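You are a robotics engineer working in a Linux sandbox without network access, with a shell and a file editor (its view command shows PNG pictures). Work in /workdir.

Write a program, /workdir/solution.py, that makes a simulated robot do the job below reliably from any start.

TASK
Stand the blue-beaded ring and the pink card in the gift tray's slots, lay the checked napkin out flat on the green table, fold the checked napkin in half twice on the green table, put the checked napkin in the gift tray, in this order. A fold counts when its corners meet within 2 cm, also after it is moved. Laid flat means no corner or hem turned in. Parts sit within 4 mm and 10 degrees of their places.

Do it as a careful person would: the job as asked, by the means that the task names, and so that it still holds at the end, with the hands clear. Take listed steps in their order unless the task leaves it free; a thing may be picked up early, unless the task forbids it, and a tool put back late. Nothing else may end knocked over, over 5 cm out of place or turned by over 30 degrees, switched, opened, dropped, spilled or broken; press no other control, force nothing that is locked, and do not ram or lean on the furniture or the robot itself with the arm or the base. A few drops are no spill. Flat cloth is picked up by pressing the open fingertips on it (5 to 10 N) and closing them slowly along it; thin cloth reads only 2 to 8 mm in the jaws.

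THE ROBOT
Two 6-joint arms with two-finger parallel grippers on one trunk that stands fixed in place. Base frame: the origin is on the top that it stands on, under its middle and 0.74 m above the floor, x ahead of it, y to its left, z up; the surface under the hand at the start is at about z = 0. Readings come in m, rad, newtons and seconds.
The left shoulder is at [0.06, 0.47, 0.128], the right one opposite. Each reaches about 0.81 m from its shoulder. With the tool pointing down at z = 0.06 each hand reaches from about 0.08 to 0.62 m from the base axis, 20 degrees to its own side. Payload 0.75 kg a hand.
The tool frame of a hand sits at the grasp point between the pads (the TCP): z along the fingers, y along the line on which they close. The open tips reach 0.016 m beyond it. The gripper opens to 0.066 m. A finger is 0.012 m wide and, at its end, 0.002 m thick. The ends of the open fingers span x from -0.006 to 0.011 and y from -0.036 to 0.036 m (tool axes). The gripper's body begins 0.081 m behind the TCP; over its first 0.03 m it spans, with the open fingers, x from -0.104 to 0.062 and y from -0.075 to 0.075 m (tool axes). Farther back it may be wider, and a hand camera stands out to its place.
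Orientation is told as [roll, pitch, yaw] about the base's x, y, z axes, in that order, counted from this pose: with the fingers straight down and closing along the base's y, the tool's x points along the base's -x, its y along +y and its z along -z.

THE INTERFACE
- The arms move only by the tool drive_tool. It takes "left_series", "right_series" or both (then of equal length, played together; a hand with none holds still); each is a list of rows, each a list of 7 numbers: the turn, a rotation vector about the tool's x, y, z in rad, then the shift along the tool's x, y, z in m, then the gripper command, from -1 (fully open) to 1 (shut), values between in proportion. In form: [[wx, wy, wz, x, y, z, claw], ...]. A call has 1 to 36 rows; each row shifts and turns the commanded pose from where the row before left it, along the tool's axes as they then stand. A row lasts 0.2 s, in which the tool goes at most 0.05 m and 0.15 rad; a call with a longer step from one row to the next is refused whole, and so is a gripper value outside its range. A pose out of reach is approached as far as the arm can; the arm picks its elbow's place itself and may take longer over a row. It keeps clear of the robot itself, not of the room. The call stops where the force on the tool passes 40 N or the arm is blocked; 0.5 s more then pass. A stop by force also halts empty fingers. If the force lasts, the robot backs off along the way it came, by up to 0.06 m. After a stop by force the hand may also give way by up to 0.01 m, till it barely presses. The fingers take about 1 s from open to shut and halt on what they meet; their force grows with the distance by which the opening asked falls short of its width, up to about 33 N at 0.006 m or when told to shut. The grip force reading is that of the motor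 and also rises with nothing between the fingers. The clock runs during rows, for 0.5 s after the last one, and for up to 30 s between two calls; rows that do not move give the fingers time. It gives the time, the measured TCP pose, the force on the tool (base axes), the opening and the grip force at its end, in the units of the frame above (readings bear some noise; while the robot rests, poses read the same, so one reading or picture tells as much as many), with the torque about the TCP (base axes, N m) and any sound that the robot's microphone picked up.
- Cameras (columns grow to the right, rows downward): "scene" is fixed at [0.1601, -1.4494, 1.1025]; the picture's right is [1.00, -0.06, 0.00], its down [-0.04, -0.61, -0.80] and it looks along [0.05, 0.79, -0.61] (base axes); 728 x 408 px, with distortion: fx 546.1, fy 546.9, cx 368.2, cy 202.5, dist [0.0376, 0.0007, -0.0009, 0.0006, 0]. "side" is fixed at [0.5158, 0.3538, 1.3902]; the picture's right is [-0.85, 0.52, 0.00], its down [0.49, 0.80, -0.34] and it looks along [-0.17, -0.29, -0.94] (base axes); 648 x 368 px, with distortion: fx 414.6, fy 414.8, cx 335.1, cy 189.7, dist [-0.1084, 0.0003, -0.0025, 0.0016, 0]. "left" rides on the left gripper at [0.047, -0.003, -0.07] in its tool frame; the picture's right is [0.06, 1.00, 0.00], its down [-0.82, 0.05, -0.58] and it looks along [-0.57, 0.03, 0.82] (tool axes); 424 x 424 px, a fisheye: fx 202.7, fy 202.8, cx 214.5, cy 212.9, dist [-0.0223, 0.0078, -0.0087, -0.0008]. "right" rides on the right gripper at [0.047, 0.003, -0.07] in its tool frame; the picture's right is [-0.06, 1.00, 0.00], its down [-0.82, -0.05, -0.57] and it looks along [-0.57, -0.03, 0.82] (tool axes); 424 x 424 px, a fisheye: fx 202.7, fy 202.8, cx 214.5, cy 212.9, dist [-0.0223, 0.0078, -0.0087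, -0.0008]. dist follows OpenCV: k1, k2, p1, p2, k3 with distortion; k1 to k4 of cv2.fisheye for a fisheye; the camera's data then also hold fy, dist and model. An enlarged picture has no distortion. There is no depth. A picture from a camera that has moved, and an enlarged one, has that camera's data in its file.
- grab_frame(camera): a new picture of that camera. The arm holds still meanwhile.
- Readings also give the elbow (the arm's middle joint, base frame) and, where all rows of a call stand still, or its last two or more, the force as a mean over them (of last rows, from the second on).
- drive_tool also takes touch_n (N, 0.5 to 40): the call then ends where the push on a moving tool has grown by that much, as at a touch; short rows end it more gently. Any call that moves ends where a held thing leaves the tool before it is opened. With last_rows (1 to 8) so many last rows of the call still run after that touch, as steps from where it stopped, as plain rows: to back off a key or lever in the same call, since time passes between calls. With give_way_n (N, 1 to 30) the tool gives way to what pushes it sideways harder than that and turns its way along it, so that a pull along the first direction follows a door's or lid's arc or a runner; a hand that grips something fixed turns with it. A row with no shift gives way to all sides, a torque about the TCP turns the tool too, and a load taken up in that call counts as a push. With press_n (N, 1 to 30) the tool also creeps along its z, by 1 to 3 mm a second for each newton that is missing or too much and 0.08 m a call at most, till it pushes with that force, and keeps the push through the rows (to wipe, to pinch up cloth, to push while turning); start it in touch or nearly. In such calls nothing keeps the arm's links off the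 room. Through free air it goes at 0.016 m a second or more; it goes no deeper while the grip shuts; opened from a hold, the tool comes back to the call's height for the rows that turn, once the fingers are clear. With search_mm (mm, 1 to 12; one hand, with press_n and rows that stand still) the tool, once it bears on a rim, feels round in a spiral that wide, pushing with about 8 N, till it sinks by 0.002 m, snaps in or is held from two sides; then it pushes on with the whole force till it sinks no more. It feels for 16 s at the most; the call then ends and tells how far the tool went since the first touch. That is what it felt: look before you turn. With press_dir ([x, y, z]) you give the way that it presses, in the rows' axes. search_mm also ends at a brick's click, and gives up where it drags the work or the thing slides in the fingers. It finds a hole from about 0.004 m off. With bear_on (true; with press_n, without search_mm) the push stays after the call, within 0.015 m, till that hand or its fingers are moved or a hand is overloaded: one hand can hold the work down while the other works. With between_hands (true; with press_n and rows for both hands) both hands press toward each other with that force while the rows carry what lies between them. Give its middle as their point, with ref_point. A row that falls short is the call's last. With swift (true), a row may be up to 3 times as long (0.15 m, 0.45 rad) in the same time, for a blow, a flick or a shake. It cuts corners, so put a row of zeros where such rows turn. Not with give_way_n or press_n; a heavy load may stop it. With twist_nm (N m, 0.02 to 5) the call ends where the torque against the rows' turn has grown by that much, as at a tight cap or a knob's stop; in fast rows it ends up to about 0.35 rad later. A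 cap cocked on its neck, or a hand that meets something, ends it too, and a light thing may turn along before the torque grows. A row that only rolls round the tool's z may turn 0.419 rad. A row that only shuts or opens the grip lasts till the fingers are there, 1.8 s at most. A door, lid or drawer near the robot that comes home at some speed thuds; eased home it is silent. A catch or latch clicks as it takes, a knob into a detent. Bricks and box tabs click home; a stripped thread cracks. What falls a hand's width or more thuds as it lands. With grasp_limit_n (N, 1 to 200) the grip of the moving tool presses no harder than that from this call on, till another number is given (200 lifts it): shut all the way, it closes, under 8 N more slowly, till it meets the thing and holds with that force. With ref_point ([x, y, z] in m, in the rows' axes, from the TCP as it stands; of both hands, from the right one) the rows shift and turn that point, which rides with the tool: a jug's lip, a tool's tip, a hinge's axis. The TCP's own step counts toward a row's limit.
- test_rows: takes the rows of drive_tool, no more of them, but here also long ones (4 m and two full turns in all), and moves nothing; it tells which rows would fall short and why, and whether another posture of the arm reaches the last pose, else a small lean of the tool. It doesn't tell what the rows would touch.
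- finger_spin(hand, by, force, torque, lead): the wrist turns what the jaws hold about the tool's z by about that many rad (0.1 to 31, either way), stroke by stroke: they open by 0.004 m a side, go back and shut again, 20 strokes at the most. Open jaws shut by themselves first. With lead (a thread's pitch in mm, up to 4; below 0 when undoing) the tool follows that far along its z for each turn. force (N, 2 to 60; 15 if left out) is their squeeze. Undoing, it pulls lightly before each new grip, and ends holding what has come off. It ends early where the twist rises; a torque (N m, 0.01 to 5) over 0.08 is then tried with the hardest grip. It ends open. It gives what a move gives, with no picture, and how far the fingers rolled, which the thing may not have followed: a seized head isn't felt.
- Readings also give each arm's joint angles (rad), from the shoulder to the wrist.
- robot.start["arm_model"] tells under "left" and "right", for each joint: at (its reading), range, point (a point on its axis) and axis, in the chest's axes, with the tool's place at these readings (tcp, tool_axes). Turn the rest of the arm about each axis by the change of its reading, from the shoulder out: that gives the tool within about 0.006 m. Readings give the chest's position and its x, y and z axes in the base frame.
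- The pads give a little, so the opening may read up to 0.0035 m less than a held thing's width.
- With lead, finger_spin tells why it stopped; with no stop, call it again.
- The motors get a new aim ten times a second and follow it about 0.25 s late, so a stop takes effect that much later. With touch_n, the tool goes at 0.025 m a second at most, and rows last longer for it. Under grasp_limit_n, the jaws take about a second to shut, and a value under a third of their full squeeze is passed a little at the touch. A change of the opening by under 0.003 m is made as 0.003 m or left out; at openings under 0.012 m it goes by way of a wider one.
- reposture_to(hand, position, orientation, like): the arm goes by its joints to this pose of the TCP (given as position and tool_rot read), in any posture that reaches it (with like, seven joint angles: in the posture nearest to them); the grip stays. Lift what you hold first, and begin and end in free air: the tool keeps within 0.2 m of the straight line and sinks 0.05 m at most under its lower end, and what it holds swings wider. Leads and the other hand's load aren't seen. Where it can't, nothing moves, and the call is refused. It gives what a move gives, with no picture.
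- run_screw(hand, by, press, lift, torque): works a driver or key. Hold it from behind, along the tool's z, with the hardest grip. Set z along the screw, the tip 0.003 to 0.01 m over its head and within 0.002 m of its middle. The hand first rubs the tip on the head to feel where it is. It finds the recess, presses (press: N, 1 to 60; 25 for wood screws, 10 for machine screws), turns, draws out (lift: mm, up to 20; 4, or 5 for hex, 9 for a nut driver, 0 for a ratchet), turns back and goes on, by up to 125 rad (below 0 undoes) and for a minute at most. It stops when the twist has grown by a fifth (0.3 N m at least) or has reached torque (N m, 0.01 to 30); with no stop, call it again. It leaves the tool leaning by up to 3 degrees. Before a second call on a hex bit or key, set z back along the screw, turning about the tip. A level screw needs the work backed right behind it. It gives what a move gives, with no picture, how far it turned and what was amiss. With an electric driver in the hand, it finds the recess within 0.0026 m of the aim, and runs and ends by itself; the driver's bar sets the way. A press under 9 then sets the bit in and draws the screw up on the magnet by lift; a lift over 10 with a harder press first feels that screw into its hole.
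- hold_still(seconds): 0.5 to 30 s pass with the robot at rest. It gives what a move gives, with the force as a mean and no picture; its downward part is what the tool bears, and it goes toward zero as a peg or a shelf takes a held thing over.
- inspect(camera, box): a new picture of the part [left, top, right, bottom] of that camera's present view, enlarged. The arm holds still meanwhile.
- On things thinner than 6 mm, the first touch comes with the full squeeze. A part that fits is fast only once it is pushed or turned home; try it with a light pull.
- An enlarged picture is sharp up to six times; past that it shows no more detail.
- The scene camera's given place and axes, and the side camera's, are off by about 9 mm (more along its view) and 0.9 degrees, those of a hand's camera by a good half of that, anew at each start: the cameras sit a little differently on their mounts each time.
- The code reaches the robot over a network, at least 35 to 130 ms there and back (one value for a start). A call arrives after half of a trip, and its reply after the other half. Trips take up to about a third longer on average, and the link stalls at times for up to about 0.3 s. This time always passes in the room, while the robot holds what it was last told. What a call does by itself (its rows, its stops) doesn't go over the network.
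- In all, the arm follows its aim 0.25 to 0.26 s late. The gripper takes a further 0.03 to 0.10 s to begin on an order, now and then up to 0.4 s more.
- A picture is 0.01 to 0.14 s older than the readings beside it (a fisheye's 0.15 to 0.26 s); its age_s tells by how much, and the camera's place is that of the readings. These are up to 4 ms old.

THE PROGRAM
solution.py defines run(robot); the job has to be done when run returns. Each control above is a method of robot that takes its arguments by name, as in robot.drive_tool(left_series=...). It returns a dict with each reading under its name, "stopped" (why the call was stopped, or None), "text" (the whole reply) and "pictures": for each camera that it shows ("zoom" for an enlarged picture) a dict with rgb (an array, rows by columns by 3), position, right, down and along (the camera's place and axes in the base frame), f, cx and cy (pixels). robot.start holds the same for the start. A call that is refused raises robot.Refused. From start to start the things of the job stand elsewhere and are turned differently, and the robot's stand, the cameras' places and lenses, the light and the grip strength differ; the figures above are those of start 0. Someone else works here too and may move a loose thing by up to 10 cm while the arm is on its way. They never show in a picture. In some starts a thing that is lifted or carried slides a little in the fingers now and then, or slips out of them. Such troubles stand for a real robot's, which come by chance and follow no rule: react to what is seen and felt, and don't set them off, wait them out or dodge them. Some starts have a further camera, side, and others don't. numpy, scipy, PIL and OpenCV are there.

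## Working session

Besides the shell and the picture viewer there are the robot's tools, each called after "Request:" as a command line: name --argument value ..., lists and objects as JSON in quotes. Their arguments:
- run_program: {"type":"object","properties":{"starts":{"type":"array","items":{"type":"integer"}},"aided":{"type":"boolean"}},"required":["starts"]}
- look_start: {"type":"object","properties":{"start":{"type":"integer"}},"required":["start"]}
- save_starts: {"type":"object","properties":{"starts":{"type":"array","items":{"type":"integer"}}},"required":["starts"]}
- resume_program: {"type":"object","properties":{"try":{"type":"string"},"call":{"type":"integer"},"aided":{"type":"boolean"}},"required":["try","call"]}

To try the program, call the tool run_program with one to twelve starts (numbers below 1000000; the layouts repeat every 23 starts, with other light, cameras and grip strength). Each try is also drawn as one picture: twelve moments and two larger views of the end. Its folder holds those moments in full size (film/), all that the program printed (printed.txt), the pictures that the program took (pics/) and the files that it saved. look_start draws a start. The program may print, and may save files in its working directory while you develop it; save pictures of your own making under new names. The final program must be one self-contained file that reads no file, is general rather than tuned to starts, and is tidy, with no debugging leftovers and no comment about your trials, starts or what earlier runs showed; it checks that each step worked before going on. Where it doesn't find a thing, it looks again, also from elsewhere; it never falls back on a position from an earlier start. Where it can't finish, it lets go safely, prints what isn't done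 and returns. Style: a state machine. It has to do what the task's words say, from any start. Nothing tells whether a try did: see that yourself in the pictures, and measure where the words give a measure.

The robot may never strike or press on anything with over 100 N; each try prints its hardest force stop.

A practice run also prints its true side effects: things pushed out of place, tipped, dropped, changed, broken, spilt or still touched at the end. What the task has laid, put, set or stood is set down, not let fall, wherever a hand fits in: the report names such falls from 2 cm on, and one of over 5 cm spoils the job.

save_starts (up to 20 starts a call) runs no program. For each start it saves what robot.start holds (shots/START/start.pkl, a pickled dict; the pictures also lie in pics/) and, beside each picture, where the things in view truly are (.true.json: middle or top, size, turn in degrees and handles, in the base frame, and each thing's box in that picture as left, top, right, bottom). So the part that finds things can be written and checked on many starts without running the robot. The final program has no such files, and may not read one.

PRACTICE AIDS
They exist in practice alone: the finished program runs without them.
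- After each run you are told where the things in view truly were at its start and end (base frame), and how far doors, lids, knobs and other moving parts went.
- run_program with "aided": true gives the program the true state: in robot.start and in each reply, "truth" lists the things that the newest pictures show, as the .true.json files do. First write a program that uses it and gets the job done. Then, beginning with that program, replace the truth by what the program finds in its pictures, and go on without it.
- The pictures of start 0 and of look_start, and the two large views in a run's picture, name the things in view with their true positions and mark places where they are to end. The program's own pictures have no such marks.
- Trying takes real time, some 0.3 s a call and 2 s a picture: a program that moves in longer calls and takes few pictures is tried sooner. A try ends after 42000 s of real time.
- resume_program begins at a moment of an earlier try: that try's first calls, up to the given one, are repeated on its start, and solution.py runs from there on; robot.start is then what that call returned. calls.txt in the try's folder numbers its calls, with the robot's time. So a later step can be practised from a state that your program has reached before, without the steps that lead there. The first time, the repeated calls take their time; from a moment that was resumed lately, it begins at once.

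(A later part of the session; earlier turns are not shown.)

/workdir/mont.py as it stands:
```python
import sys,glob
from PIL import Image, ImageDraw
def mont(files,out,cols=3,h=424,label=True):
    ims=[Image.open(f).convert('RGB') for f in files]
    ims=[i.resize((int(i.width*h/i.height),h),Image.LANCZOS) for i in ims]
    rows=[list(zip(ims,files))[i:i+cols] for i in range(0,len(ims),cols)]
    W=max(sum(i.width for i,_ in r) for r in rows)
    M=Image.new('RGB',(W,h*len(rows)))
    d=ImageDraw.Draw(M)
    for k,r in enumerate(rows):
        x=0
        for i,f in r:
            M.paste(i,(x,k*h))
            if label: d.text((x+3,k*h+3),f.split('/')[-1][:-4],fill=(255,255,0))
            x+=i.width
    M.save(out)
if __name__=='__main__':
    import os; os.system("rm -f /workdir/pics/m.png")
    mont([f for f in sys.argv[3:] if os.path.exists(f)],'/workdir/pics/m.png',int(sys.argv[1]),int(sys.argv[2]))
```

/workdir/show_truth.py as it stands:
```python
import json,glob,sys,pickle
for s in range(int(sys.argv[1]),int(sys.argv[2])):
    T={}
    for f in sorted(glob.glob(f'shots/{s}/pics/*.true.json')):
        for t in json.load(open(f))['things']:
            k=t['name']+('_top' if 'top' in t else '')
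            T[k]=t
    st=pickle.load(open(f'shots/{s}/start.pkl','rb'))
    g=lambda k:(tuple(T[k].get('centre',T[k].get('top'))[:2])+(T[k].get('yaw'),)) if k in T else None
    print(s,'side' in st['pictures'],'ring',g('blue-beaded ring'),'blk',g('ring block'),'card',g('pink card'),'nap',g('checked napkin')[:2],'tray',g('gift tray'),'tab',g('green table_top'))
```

Request:
run_program --starts '[3,4,9,10]' --aided true

```text
start 3: the program ran to its end; ended at 0 s after 2 calls; force stops 0; side effects: none; picture: runs/023_start3/film.png
truly, at the start (base frame, m): blue-beaded ring middle [0.13, 0.253, 0.038], turned 119.0 degrees; pink card middle [0.211, 0.435, 0.038], turned -80.0 degrees; checked napkin middle [0.406, 0.308, 0.025], its own corners [[0.299, 0.316, 0.018], [0.372, 0.226, 0.001], [0.402, 0.239, 0.015], [0.446, 0.439, 0.005]], 20% lying open; green table top [0.33, 0.005, 0.0], turned -90.0 degrees; gift tray top [0.305, -0.33, 0.005], turned -90.0 degrees; gift tray middle [0.33, -0.33, 0.016], turned -90.0 degrees; ring block middle [0.21, 0.275, 0.015], turned -90.0 degrees; card stand middle [0.212, 0.435, 0.013], turned -80.0 degrees; fretwork pane middle [0.142, -0.7, 0.053], turned 0.0 degrees; fretwork pane middle [0.142, -0.75, 0.053], turned 0.0 degrees; pink votive middle [0.28, -0.85, 0.03], turned -90.0 degrees; pane block middle [0.142, -0.775, 0.013], turned -90.0 degrees; fretwork pane middle [0.142, -0.8, 0.053], turned 0.0 degrees
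truly, at the end (base frame, m): blue-beaded ring middle [0.13, 0.253, 0.038], turned 119.0 degrees; pink card middle [0.211, 0.435, 0.038], turned -80.0 degrees; checked napkin middle [0.406, 0.308, 0.025], its own corners [[0.299, 0.316, 0.018], [0.372, 0.226, 0.001], [0.402, 0.239, 0.015], [0.446, 0.439, 0.005]], 20% lying open; green table top [0.33, 0.005, 0.0], turned -90.0 degrees; gift tray top [0.305, -0.33, 0.005], turned -90.0 degrees; gift tray middle [0.33, -0.33, 0.016], turned -90.0 degrees; ring block middle [0.21, 0.275, 0.015], turned -90.0 degrees; card stand middle [0.212, 0.435, 0.013], turned -80.0 degrees; fretwork pane middle [0.142, -0.7, 0.053], turned 0.0 degrees; fretwork pane middle [0.142, -0.75, 0.053], turned 0.0 degrees; pink votive middle [0.28, -0.85, 0.03], turned -90.0 degrees; pane block middle [0.142, -0.775, 0.013], turned -90.0 degrees; fretwork pane middle [0.142, -0.8, 0.053], turned 0.0 degrees

start 4: the program ran to its end; ended at 0 s after 2 calls; force stops 0; side effects: none; picture: runs/023_start4/film.png
truly, at the start (base frame, m): blue-beaded ring middle [0.125, 0.227, 0.038], turned 142.0 degrees; pink card middle [0.256, 0.366, 0.038], turned -102.0 degrees; checked napkin middle [0.385, 0.222, 0.023], its own corners [[0.283, 0.286, 0.006], [0.314, 0.166, 0.001], [0.331, 0.191, 0.015], [0.466, 0.284, 0.001]], 22% lying open; green table top [0.33, -0.045, 0.0], turned -90.0 degrees; gift tray top [0.305, -0.38, 0.005], turned -90.0 degrees; card stand middle [0.257, 0.366, 0.013], turned -102.0 degrees; ring block middle [0.21, 0.225, 0.015], turned -90.0 degrees; gift tray middle [0.33, -0.38, 0.016], turned -90.0 degrees
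truly, at the end (base frame, m): blue-beaded ring middle [0.125, 0.227, 0.038], turned 142.0 degrees; pink card middle [0.256, 0.366, 0.038], turned -102.0 degrees; checked napkin middle [0.385, 0.222, 0.023], its own corners [[0.283, 0.286, 0.006], [0.314, 0.166, 0.001], [0.331, 0.191, 0.015], [0.466, 0.284, 0.001]], 22% lying open; green table top [0.33, -0.045, 0.0], turned -90.0 degrees; gift tray top [0.305, -0.38, 0.005], turned -90.0 degrees; card stand middle [0.257, 0.366, 0.013], turned -102.0 degrees; ring block middle [0.21, 0.225, 0.015], turned -90.0 degrees; gift tray middle [0.33, -0.38, 0.016], turned -90.0 degrees

start 9: the program ran to its end; ended at 0 s after 2 calls; force stops 0; side effects: none; picture: runs/023_start9/film.png
truly, at the start (base frame, m): blue-beaded ring middle [0.111, 0.293, 0.038], turned -3.0 degrees; pink card middle [0.261, 0.431, 0.038], turned -65.0 degrees; checked napkin middle [0.443, 0.343, 0.025], its own corners [[0.343, 0.37, 0.004], [0.403, 0.275, 0.001], [0.416, 0.253, 0.051], [0.518, 0.458, 0.002]], 23% lying open; green table top [0.33, 0.005, 0.0], turned -90.0 degrees; gift tray top [0.305, -0.33, 0.005], turned -90.0 degrees; gift tray middle [0.33, -0.33, 0.016], turned -90.0 degrees; card stand middle [0.262, 0.432, 0.013], turned -65.0 degrees; ring block middle [0.21, 0.275, 0.015], turned -90.0 degrees; fretwork pane middle [0.142, -0.7, 0.053], turned 0.0 degrees; fretwork pane middle [0.142, -0.75, 0.053], turned 0.0 degrees; pink votive middle [0.28, -0.85, 0.03], turned -90.0 degrees; pane block middle [0.142, -0.775, 0.013], turned -90.0 degrees; fretwork pane middle [0.142, -0.8, 0.053], turned 0.0 degrees
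truly, at the end (base frame, m): blue-beaded ring middle [0.111, 0.293, 0.038], turned -3.0 degrees; pink card middle [0.261, 0.431, 0.038], turned -65.0 degrees; checked napkin middle [0.443, 0.343, 0.025], its own corners [[0.343, 0.37, 0.004], [0.403, 0.275, 0.001], [0.416, 0.253, 0.051], [0.518, 0.458, 0.002]], 23% lying open; green table top [0.33, 0.005, 0.0], turned -90.0 degrees; gift tray top [0.305, -0.33, 0.005], turned -90.0 degrees; gift tray middle [0.33, -0.33, 0.016], turned -90.0 degrees; card stand middle [0.262, 0.432, 0.013], turned -65.0 degrees; ring block middle [0.21, 0.275, 0.015], turned -90.0 degrees; fretwork pane middle [0.142, -0.7, 0.053], turned 0.0 degrees; fretwork pane middle [0.142, -0.75, 0.053], turned 0.0 degrees; pink votive middle [0.28, -0.85, 0.03], turned -90.0 degrees; pane block middle [0.142, -0.775, 0.013], turned -90.0 degrees; fretwork pane middle [0.142, -0.8, 0.053], turned 0.0 degrees

start 10: the program ran to its end; ended at 0 s after 2 calls; force stops 0; side effects: none; picture: runs/023_start10/film.png
truly, at the start (base frame, m): blue-beaded ring middle [0.138, 0.327, 0.038], turned 104.0 degrees; pink card middle [0.226, 0.39, 0.038], turned -91.0 degrees; checked napkin middle [0.428, 0.384, 0.025], its own corners [[0.331, 0.381, 0.003], [0.4, 0.299, 0.001], [0.395, 0.3, 0.001], [0.485, 0.504, 0.001]], 21% lying open; green table top [0.33, 0.005, 0.0], turned -90.0 degrees; gift tray top [0.305, -0.33, 0.005], turned -90.0 degrees; gift tray middle [0.33, -0.33, 0.016], turned -90.0 degrees; card stand middle [0.227, 0.39, 0.013], turned -91.0 degrees; ring block middle [0.21, 0.275, 0.015], turned -90.0 degrees; fretwork pane middle [0.142, -0.7, 0.053], turned 0.0 degrees; fretwork pane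 middle [0.142, -0.75, 0.053], turned 0.0 degrees; pink votive middle [0.28, -0.85, 0.03], turned -90.0 degrees; pane block middle [0.142, -0.775, 0.013], turned -90.0 degrees; fretwork pane middle [0.142, -0.8, 0.053], turned 0.0 degrees
truly, at the end (base frame, m): blue-beaded ring middle [0.138, 0.327, 0.038], turned 104.0 degrees; pink card middle [0.226, 0.39, 0.038], turned -91.0 degrees; checked napkin middle [0.428, 0.384, 0.025], its own corners [[0.331, 0.381, 0.003], [0.4, 0.299, 0.001], [0.395, 0.3, 0.001], [0.485, 0.504, 0.001]], 21% lying open; green table top [0.33, 0.005, 0.0], turned -90.0 degrees; gift tray top [0.305, -0.33, 0.005], turned -90.0 degrees; gift tray middle [0.33, -0.33, 0.016], turned -90.0 degrees; card stand middle [0.227, 0.39, 0.013], turned -91.0 degrees; ring block middle [0.21, 0.275, 0.015], turned -90.0 degrees; fretwork pane middle [0.142, -0.7, 0.053], turned 0.0 degrees; fretwork pane middle [0.142, -0.75, 0.053], turned 0.0 degrees; pink votive middle [0.28, -0.85, 0.03], turned -90.0 degrees; pane block middle [0.142, -0.775, 0.013], turned -90.0 degrees; fretwork pane middle [0.142, -0.8, 0.053], turned 0.0 degrees
```

```bash
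cd /workdir; python mont.py 4 420 runs/023_start*/v/*ring*.png runs/023_start*/v/*slot*.png
```

```text
(no output)
```

View /workdir/pics/m.png

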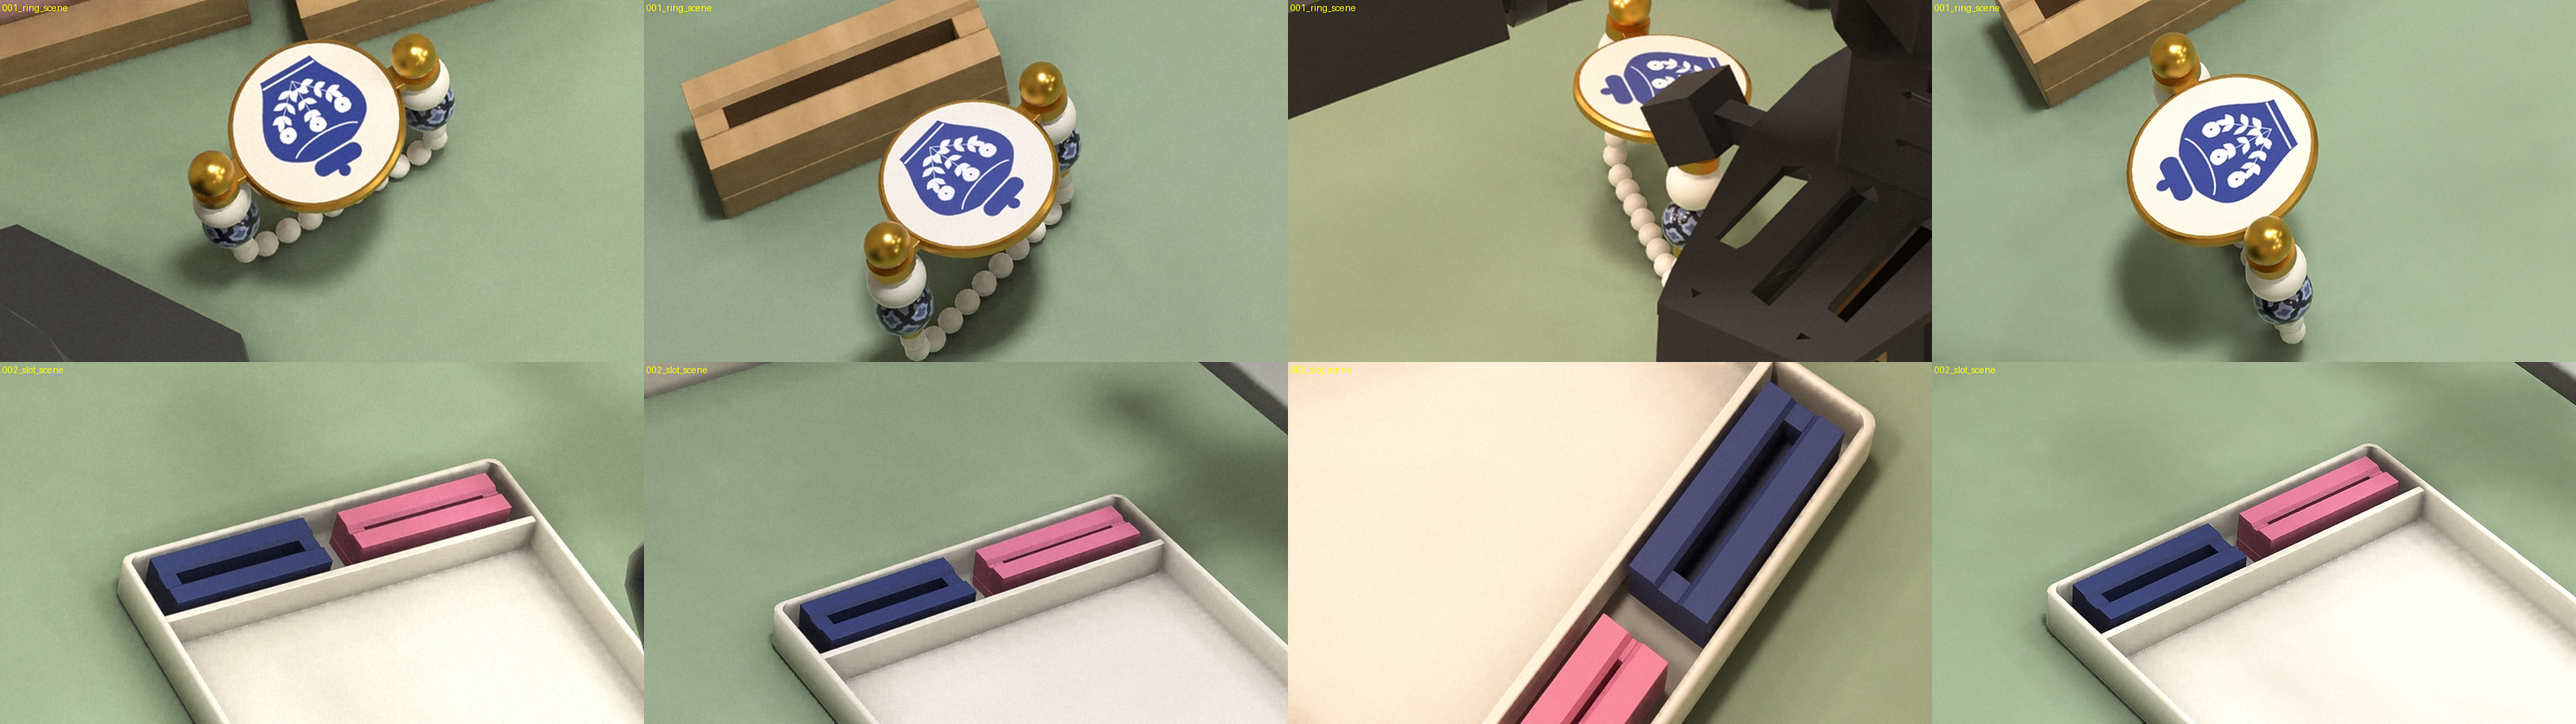

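```bash
cd /workdir; cat dev/t_col.py | head -8; python - <<'E'
import pickle,sys
sys.path.insert(0,'/workdir/dev')
from aided import *
x=pickle.load(open('/workdir/runs/009_start3/calib.pkl','rb')); print(type(x),len(x),[type(v) for v in x]); print([type(v) for v in x[-1]] if isinstance(x[-1],(tuple,list)) else '')
E
ls runs/009_start*/shots.pkl | wc -l; ls runs/009_start*/calib.pkl | wc -l; ls runs; du -sh runs; python show_truth.py 0 22 2>/dev/null | cut -c1-260 | head -30
```

```text
import sys; sys.path[:0]=['/workdir/dev']
from aided import *
ims=[]
for f in sys.argv[1:]:
    b,pics,C=load_view(f); tv=TopView(pics,b.room)
    for p in pics:
        v=p.view(); pts=tv.points(pixels_of(ndimage.binary_erosion(tv.mask,iterations=6))); pts=pts[in_sight(p,pts)]; u=v.project(pts)
        r,bl=sample(p.red,u),sample(p.blue,u); lo,hi=bl<np.percentile(bl,15),bl>np.percentile(bl,85)
<class 'tuple'> 5 [<class 'int'>, <class 'dict'>, <class 'dict'>, <class 'e_body.Body'>, <class 'tuple'>]
[<class 'list'>, <class 'numpy.ndarray'>]
10
12
003_start3
004_start3
004_start4
004_start5
004_start6
005_start3
005_start5
006_start3
006_start7
007_start1
007_start10
007_start11
007_start13
007_start16
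007_start18
007_start3
007_start4
007_start5
007_start7
007_start8
007_start9
008_start1
008_start10
008_start14
008_start2
008_start3
008_start4
008_start5
008_start6
008_start8
008_start9
009_start1
009_start10
009_start11
009_start14
009_start16
009_start2
009_start3
009_start4
009_start5
009_start6
009_start8
009_start9
010_start6
011_start6
012_start6
013_start6
014_start6
015_start6
016_start6
017_start6
018_start6
019_start6
020_start6
021_start6
022_start6
023_start10
023_start3
023_start4
023_start9
4.1G	runs
0 True ring (0.344, 0.049, 157.0) blk (0.322, 0.143, -116.0) card (0.259, 0.402, -91.0) nap (0.381, 0.286) tray (0.33, -0.38, -90.0) tab (0.33, -0.045, -90.0)
1 True ring (0.123, 0.258, 68.0) blk (0.21, 0.275, -90.0) card (0.28, 0.432, -94.0) nap (0.452, 0.355) tray (0.33, -0.33, -90.0) tab (0.33, 0.005, -90.0)
2 True ring (0.136, 0.321, 77.0) blk (0.21, 0.275, -90.0) card (0.299, 0.45, -67.0) nap (0.389, 0.274) tray (0.33, -0.33, -90.0) tab (0.33, 0.005, -90.0)
3 True ring (0.13, 0.253, 119.0) blk (0.21, 0.275, -90.0) card (0.211, 0.435, -80.0) nap (0.406, 0.308) tray (0.33, -0.33, -90.0) tab (0.33, 0.005, -90.0)
4 True ring (0.125, 0.227, 142.0) blk (0.21, 0.225, -90.0) card (0.256, 0.366, -102.0) nap (0.385, 0.222) tray (0.33, -0.38, -90.0) tab (0.33, -0.045, -90.0)
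5 True ring (0.07, 0.119, 49.0) blk (0.047, 0.214, -52.0) card (0.17, 0.267, -89.0) nap (0.372, 0.411) tray (0.33, -0.33, -90.0) tab (0.33, 0.005, -90.0)
6 True ring (0.127, 0.292, 159.0) blk (0.21, 0.275, -90.0) card (0.236, 0.428, -68.0) nap (0.408, 0.293) tray (0.33, -0.33, -90.0) tab (0.33, 0.005, -90.0)
7 True ring (0.242, 0.183, -169.0) blk (0.21, 0.275, -90.0) card (0.23, 0.407, -85.0) nap (0.437, 0.374) tray (0.33, -0.33, -90.0) tab (0.33, 0.005, -90.0)
8 True ring (0.132, 0.288, -132.0) blk (0.21, 0.275, -90.0) card (0.243, 0.39, -93.0) nap (0.349, 0.3) tray (0.33, -0.33, -90.0) tab (0.33, 0.005, -90.0)
9 True ring (0.111, 0.293, -3.0) blk (0.21, 0.275, -90.0) card (0.261, 0.431, -65.0) nap (0.443, 0.343) tray (0.33, -0.33, -90.0) tab (0.33, 0.005, -90.0)
10 True ring (0.138, 0.327, 104.0) blk (0.21, 0.275, -90.0) card (0.226, 0.39, -91.0) nap (0.428, 0.384) tray (0.33, -0.33, -90.0) tab (0.33, 0.005, -90.0)
11 True ring (0.014, 0.226, 5.0) blk (0.077, 0.227, -97.0) card (0.165, 0.298, -79.0) nap (0.397, 0.376) tray (0.33, -0.33, -90.0) tab (0.33, 0.005, -90.0)
12 True ring (0.236, 0.129, 8.0) blk (0.252, 0.222, -103.0) card (0.198, 0.442, -73.0) nap (0.469, 0.321) tray (0.33, -0.33, -90.0) tab (0.33, 0.005, -90.0)
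13 True ring (0.105, 0.123, 71.0) blk (0.087, 0.204, -108.0) card (0.221, 0.31, -123.0) nap (0.398, 0.346) tray (0.33, -0.33, -90.0) tab (0.33, 0.005, -90.0)
14 True ring (0.122, 0.279, -109.0) blk (0.21, 0.275, -90.0) card (0.303, 0.461, -98.0) nap (0.377, 0.292) tray (0.33, -0.33, -90.0) tab (0.33, 0.005, -90.0)
15 True ring (0.087, 0.217, 177.0) blk (0.123, 0.29, -74.0) card (0.257, 0.444, -51.0) nap (0.426, 0.271) tray (0.33, -0.33, -90.0) tab (0.33, 0.005, -90.0)
16 True ring (0.129, 0.232, -4.0) blk (0.21, 0.275, -90.0) card (0.18, 0.417, -123.0) nap (0.391, 0.37) tray (0.33, -0.33, -90.0) tab (0.33, 0.005, -90.0)
17 True ring (0.248, 0.139, -7.0) blk (0.313, 0.164, -103.0) card (0.264, 0.425, -82.0) nap (0.438, 0.286) tray (0.33, -0.33, -90.0) tab (0.33, 0.005, -90.0)
18 True ring (0.115, 0.335, -174.0) blk (0.21, 0.225, -90.0) card (0.235, 0.383, -79.0) nap (0.355, 0.204) tray (0.33, -0.38, -90.0) tab (0.33, -0.045, -90.0)
19 True ring (0.257, 0.087, -21.0) blk (0.322, 0.155, -90.0) card (0.216, 0.324, -57.0) nap (0.4, 0.391) tray (0.33, -0.33, -90.0) tab (0.33, 0.005, -90.0)
20 True ring (0.265, 0.112, -115.0) blk (0.258, 0.202, -109.0) card (0.185, 0.388, -125.0) nap (0.418, 0.386) tray (0.33, -0.33, -90.0) tab (0.33, 0.005, -90.0)
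21 True ring (0.129, 0.223, -34.0) blk (0.21, 0.275, -90.0) card (0.2, 0.405, -114.0) nap (0.4, 0.399) tray (0.33, -0.33, -90.0) tab (0.33, 0.005, -90.0)
```

```bash
cd /workdir; ls; wc -l src/*.py dev/*.py; cat src/a_head.py src/b_arm.py
```

```text
dev
mont.py
pics
runs
shots
show_truth.py
solution.py
src
start0
  100 src/a_head.py
  185 src/b_arm.py
  127 src/c_picture.py
  152 src/d_calib.py
  243 src/e_body.py
  180 src/f_map.py
  265 src/g_cloth.py
   75 dev/aided.py
   46 dev/base.py
   58 dev/cam.py
    6 dev/dry.py
   61 dev/edgefit.py
   36 dev/fake.py
   77 dev/fingerfit.py
   17 dev/fric.py
   23 dev/gf2.py
   43 dev/glob_fit.py
   43 dev/harness.py
   25 dev/kin.py
   20 dev/t_cal.py
   11 dev/t_col.py
    9 dev/t_fing.py
    8 dev/t_grain.py
    7 dev/t_map.py
   16 dev/t_pat.py
   10 dev/t_plan.py
   19 dev/t_reach.py
    8 dev/t_view.py
   17 dev/test_calib_offline.py
   21 dev/two.py
 1908 total
"""Pack the gift tray: ring and card into their slots, napkin spread, folded twice and laid in.

Lengths are in metres and angles in radians, all in the base frame unless a name says otherwise.
A hand's pose has the tool's axes and lies between the fingertips.
"""
import itertools
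from collections import namedtuple

import cv2
import numpy as np
from scipy import ndimage
from scipy.optimize import least_squares
from scipy.spatial.transform import Rotation

X, Y, Z = np.eye(3)
OPEN = 0.066                                # widest opening of the jaws
TIP = np.array([0.0035, 0.0, 0.016])        # middle of the fingertips, in the tool frame
DOWN = np.diag([-1.0, 1.0, -1.0])           # tool axes with the fingers straight down


class Trouble(Exception):
    """A step did not work out."""


# ---------------------------------------------------------------------------- geometry

Pose = namedtuple("Pose", "p R")


def norm(v):
    return np.linalg.norm(v, axis=-1)


def unit(v):
    v = np.asarray(v, float)
    return v / np.maximum(norm(v), 1e-12)[..., None]


def rot(w):
    return cv2.Rodrigues(np.asarray(w, float))[0]


def rotvec(R):
    return Rotation.from_matrix(R).as_rotvec()


def nearest_rotation(M):
    u, _, v = np.linalg.svd(M)
    return u @ v


def wrap(angle, period=2 * np.pi):
    return (angle + period / 2) % period - period / 2


def heading(angle):
    return np.array([np.cos(angle), np.sin(angle), 0.0])


def bearing(v):
    return np.arctan2(v[1], v[0])


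def at_height(p, z):
    return np.array([p[0], p[1], z], float)


def attitude(yaw, lean=0.0, toward=None):
    """Tool axes turned by yaw about the vertical, the fingers leaning toward a bearing."""
    toward = yaw if toward is None else toward
    return rot(lean * heading(toward - np.pi / 2)) @ rot(yaw * Z) @ DOWN


def yaw_of(R):
    """The yaw that attitude() takes to give these axes."""
    M = R @ DOWN
    return np.arctan2(M[1, 0] - M[0, 1], M[0, 0] + M[1, 1])


def compose(a, b):
    """Pose b, told in a's axes, in the frame that a is told in."""
    return Pose(a.p + a.R @ b.p, a.R @ b.R)


def inverse(a):
    return Pose(-a.R.T @ a.p, a.R.T)


def shifted(pose, by):
    return Pose(pose.p + by, pose.R)


def blend(a, b, t):
    return Pose(a.p + (b.p - a.p) * t, rot(rotvec(b.R @ a.R.T) * t) @ a.R)


def rectangle(centre, yaw, size, z):
    """Corners, counter-clockwise, of a level rectangle whose first side runs along yaw."""
    signs = np.array([[-1, -1], [1, -1], [1, 1], [-1, 1]]) * np.asarray(size) / 2
    return at_height(centre, z) + signs @ [heading(yaw), heading(yaw + np.pi / 2)]
from a_head import *

# ---------------------------------------------------------------------------- arms


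class Arm:
    """One arm: its kinematics, the errors of its readings, and what it was last told."""

    JOINTS = [0, 1, 3, 4, 5, 6]
    # Spread of the errors: joint zeros, place and tilt of the base, place and turn of the camera.
    SPREAD = np.array([0.03] * 6 + [0.003] * 3 + [0.003] * 2 + [0.006] * 3 + [0.007] * 3)
    STIFFNESS = np.array([200.0, 400.0, 190.0, 50.0, 50.0, 20.0])       # of the joints, N m per rad
    # Balls that enclose the gripper's body and camera: x, y, z from the fingertips, and radius.
    HAND = np.array([[0.045, 0.0, -0.09, 0.025], [-0.09, 0.0, -0.112, 0.022], [-0.045, 0.0, -0.125, 0.035],
                     [0.0, 0.055, -0.12, 0.03], [0.0, -0.055, -0.12, 0.03], [0.0, 0.0, -0.14, 0.045]])
    FINGER = np.array([[-0.005, 0.016, -0.068, 0.026], [-0.003, 0.011, -0.04, 0.018], [-0.001, 0.005, -0.015, 0.011]])
    SOLID = 16                                                          # so many balls come before the fingers'
    load = np.zeros((0, 4))                                             # balls round what the hand holds

    def __init__(self, start, name):
        self.name = name
        self.side = 1 if name == "left" else -1
        model = start["arm_model"][name]
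        chest, axes = np.array(start["chest position"]), np.array(start["chest axes"])
        self.zero = np.array(model["at"])[self.JOINTS]
        self.limits = np.array(model["range"])[self.JOINTS]
        self.points = np.array(model["point"])[self.JOINTS] @ axes + chest
        self.axes = unit(np.array(model["axis"])[self.JOINTS] @ axes)
        R = nearest_rotation((np.array(model["tool_axes"]) @ axes).T)
        self.tool = Pose(np.array(model["tcp"]) @ axes + chest + R @ TIP, R)
        self.shoulder = self.points[1]
        self.errors = np.zeros(len(self.SPREAD))
        self.read(start)
        self.mount = compose(inverse(self.reading), camera_pose(start["pictures"][name]))
        self.bias, self.push = np.zeros(6), np.zeros(3)
        self.width = OPEN if self.gap > OPEN - 0.003 else self.gap
        self.take_reading_as_command()

    def read(self, reply):
        R = Rotation.from_euler("xyz", reply[self.name + "_tool_rot"]).as_matrix() @ DOWN
        self.reading = Pose(reply[self.name + "_position"] + R @ TIP, R)
        self.q = self.joints_of(self.reading, np.array(reply[self.name + "_joint angles"])[self.JOINTS])
        self.gap = reply[self.name + "_grip_width"]
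        self.force = np.array(reply.get(self.name + "_mean force", reply[self.name + "_force"]))

    def take_reading_as_command(self):
        self.command, self.goal, self.way = self.reading, self.q, np.zeros(6)

    def chain(self, q):
        """Tool pose, and a point and the direction of each joint's axis, at these joint angles."""
        R, t = np.eye(3), np.zeros(3)
        points, axes = np.empty((6, 3)), np.empty((6, 3))
        for j in range(6):
            points[j], axes[j] = R @ self.points[j] + t, R @ self.axes[j]
            R = R @ rot(self.axes[j] * (q[j] - self.zero[j]))
            t = points[j] - R @ self.points[j]
        return Pose(R @ self.tool.p + t, R @ self.tool.R), points, axes

    def invert(self, pose, seed):
        """Joint angles next to the seed that come nearest to a pose, and by how much they miss it."""
        q = np.array(seed, float)
        for _ in range(25):
            (p, R), points, axes = self.chain(q)
            miss = np.r_[pose.p - p, 0.2 * rotvec(pose.R @ R.T)]
            if norm(miss) < 1e-6:
                break
            J = np.r_[np.cross(axes, p - points).T, 0.2 * axes.T]
            step = np.linalg.solve(J.T @ J + 1e-6 * np.eye(6), J.T @ miss)
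            q += step * min(1.0, 0.5 / np.abs(step).max())
        return q, norm(miss)

    def joints_of(self, reading, seed):
        q, miss = self.invert(reading, seed)
        return q if miss < 1e-4 and np.abs(q - seed).max() < 0.005 else np.array(seed)

    def pose_at(self, q, errors=None):
        """Where the tool truly is when the joints read q."""
        e = self.errors if errors is None else errors
        p, R = self.chain(q + e[:6])[0]
        tilt = rot([e[9], e[10], 0.0])
        return Pose(self.shoulder + tilt @ (p - self.shoulder) + e[6:9], tilt @ R)

    def mount_with(self, errors):
        return Pose(self.mount.p + errors[11:14], rot(errors[14:17]) @ self.mount.R)

    def camera_at(self, q, errors=None):
        e = self.errors if errors is None else errors
        return compose(self.pose_at(q, e), self.mount_with(e))

    @property
    def parked(self):
        """Joint angles at which the arm is out of the other one's way."""
        return self.solve(self.upright(np.array([0.34, 0.44 * self.side, 0.24]), -0.5 * self.side))

    @property
    def pose(self):
        return self.pose_at(self.q)

    @property
    def aim(self):
        return self.pose_at(self.goal)

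    def balls(self, q):
        """Centres and radii of balls that enclose the arm, its fingers and its load."""
        (p, R), points, axes = self.chain(q + self.errors[:6])
        shoulder, elbow, wrist = points[[1, 2, 4]]
        knee = elbow + 0.06 * np.sign(self.axes[1] @ np.cross(self.tool.p - self.shoulder, Z)) * unit(
            np.cross(axes[1], elbow - shoulder))
        finger = self.FINGER + [0, self.width / 2, 0, 0]
        hand = np.r_[self.HAND, finger, finger * [1, -1, 1, 1], self.load]
        centres = np.r_[np.linspace(shoulder, knee, 5)[1:], np.linspace(elbow, wrist, 6), p + hand[:, :3] @ R.T]
        return centres, np.r_[[0.045] * 10, hand[:, 3]]

    def posture_for(self, pose):
        """A first guess of the joint angles: elbow up, forearm unrolled, wrist bent down."""
        out = pose.p - 0.216 * pose.R[:, 2] - self.shoulder
        sense = self.axes[0, 2]
        q = np.array([sense * bearing(out), 0.0, 1.5, 0.0, 1.5, 0.0])
        R = self.chain(q)[0].R
        swing = np.cross(R[:, 2], pose.R[:, 2])
        R = rot(unit(swing) * np.arctan2(norm(swing), R[:, 2] @ pose.R[:, 2])) @ R
        q[5] = np.sign(self.axes[5] @ self.tool.R[:, 2]) * rotvec(R.T @ pose.R)[2]
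        return q

    def solve(self, pose, seed=None):
        """The joint readings at which the tool truly has this pose, or None if it can't."""
        e = self.errors
        untilt = rot([-e[9], -e[10], 0.0])
        ideal = Pose(self.shoulder + untilt @ (pose.p - self.shoulder - e[6:9]), untilt @ pose.R)
        q, miss = self.invert(ideal, self.posture_for(ideal) if seed is None else seed + e[:6])
        q -= e[:6]
        if seed is None:
            q[5] = wrap(q[5])
        return q if miss < 1e-4 and self.margin(q) > 0 else None

    def upright(self, tip, yaw, least=0.0):
        """The pose at a point that leans outward no more than the arm needs to reach it."""
        upper, fore, hand = norm(np.diff([self.shoulder, self.points[2], self.points[4], self.tool.p], axis=0))
        out, leans = tip - self.shoulder, np.arange(least, 1.75, 0.02)
        far, high = norm(out[:2]) - hand * np.sin(leans), out[2] + hand * np.cos(leans)
        span = np.hypot(far, high)
        dip = np.arccos(np.clip((span ** 2 + fore ** 2 - upper ** 2) / (2 * span * fore), -1, 1))
        bend = np.pi / 2 - leans + np.arctan2(high, far) - dip
        strain = np.maximum(span - upper - fore + 0.036, 0) * 30 + np.maximum(bend - self.limits[4, 1] + 0.2, 0)
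        return Pose(np.asarray(tip, float), attitude(yaw, leans[np.argmin(strain + 0.3 * leans)], bearing(out)))

    def margin(self, q):
        """How far a posture is from the joints' ends, a straight elbow and a straight wrist."""
        ends = min((q - self.limits[:, 0]).min(), (self.limits[:, 1] - q).min()) - 0.05
        return min(ends, q[2] - 0.4, q[4] - 0.2)

    def lead(self, q):
        """By how much the joints' command has to lead them against sag and friction, and to push."""
        (p, _), points, axes = self.chain(q)
        reach = norm((points[4] - self.shoulder)[:2])
        sag = np.array([0.0, -0.05 * reach, -0.0045, 0.0, -0.0015, 0.0])
        friction = np.array([0.0033, 0.009 + 0.018 * reach, 0.006, 0.0025, 0.003, 0.005])
        return self.bias + sag + self.way * friction + np.cross(axes, p - points) @ self.push / self.STIFFNESS

    def learn(self):
        """At rest in free air: take up what the joints that moved fell short of their goal."""
        self.bias = self.bias + np.clip(self.goal - self.q, -0.02, 0.02) * (np.abs(self.way) == 1)
        self.goal = np.where(np.abs(self.way) == 1, self.q, self.goal)

    def order(self, q, width):
        """The pose to command next, so that the joints go to q, and the gripper's value for this width."""
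        self.way = np.clip(self.way + (q - self.goal) / 0.001, -1, 1)
        self.goal, self.width = q, width
        self.command = self.chain(q + self.lead(q))[0]
        return self.command, 1 - 2 * width / OPEN


def drive_row(old, new, claw):
    shift, turn = compose(inverse(old), new)
    return [float(v) for v in np.r_[rotvec(turn), shift + TIP - turn @ TIP, claw]]


def rows_between(a, b, step, turn):
    """How many rows it takes from one pose to another."""
    return int(max(1, np.ceil(norm(b.p - a.p) / step), np.ceil(norm(rotvec(b.R @ a.R.T)) / turn)))


def camera_pose(data):
    axes = np.array([data["right"], data["down"], data["along"]], float)
    return Pose(np.array(data["position"], float), nearest_rotation(axes.T))
```

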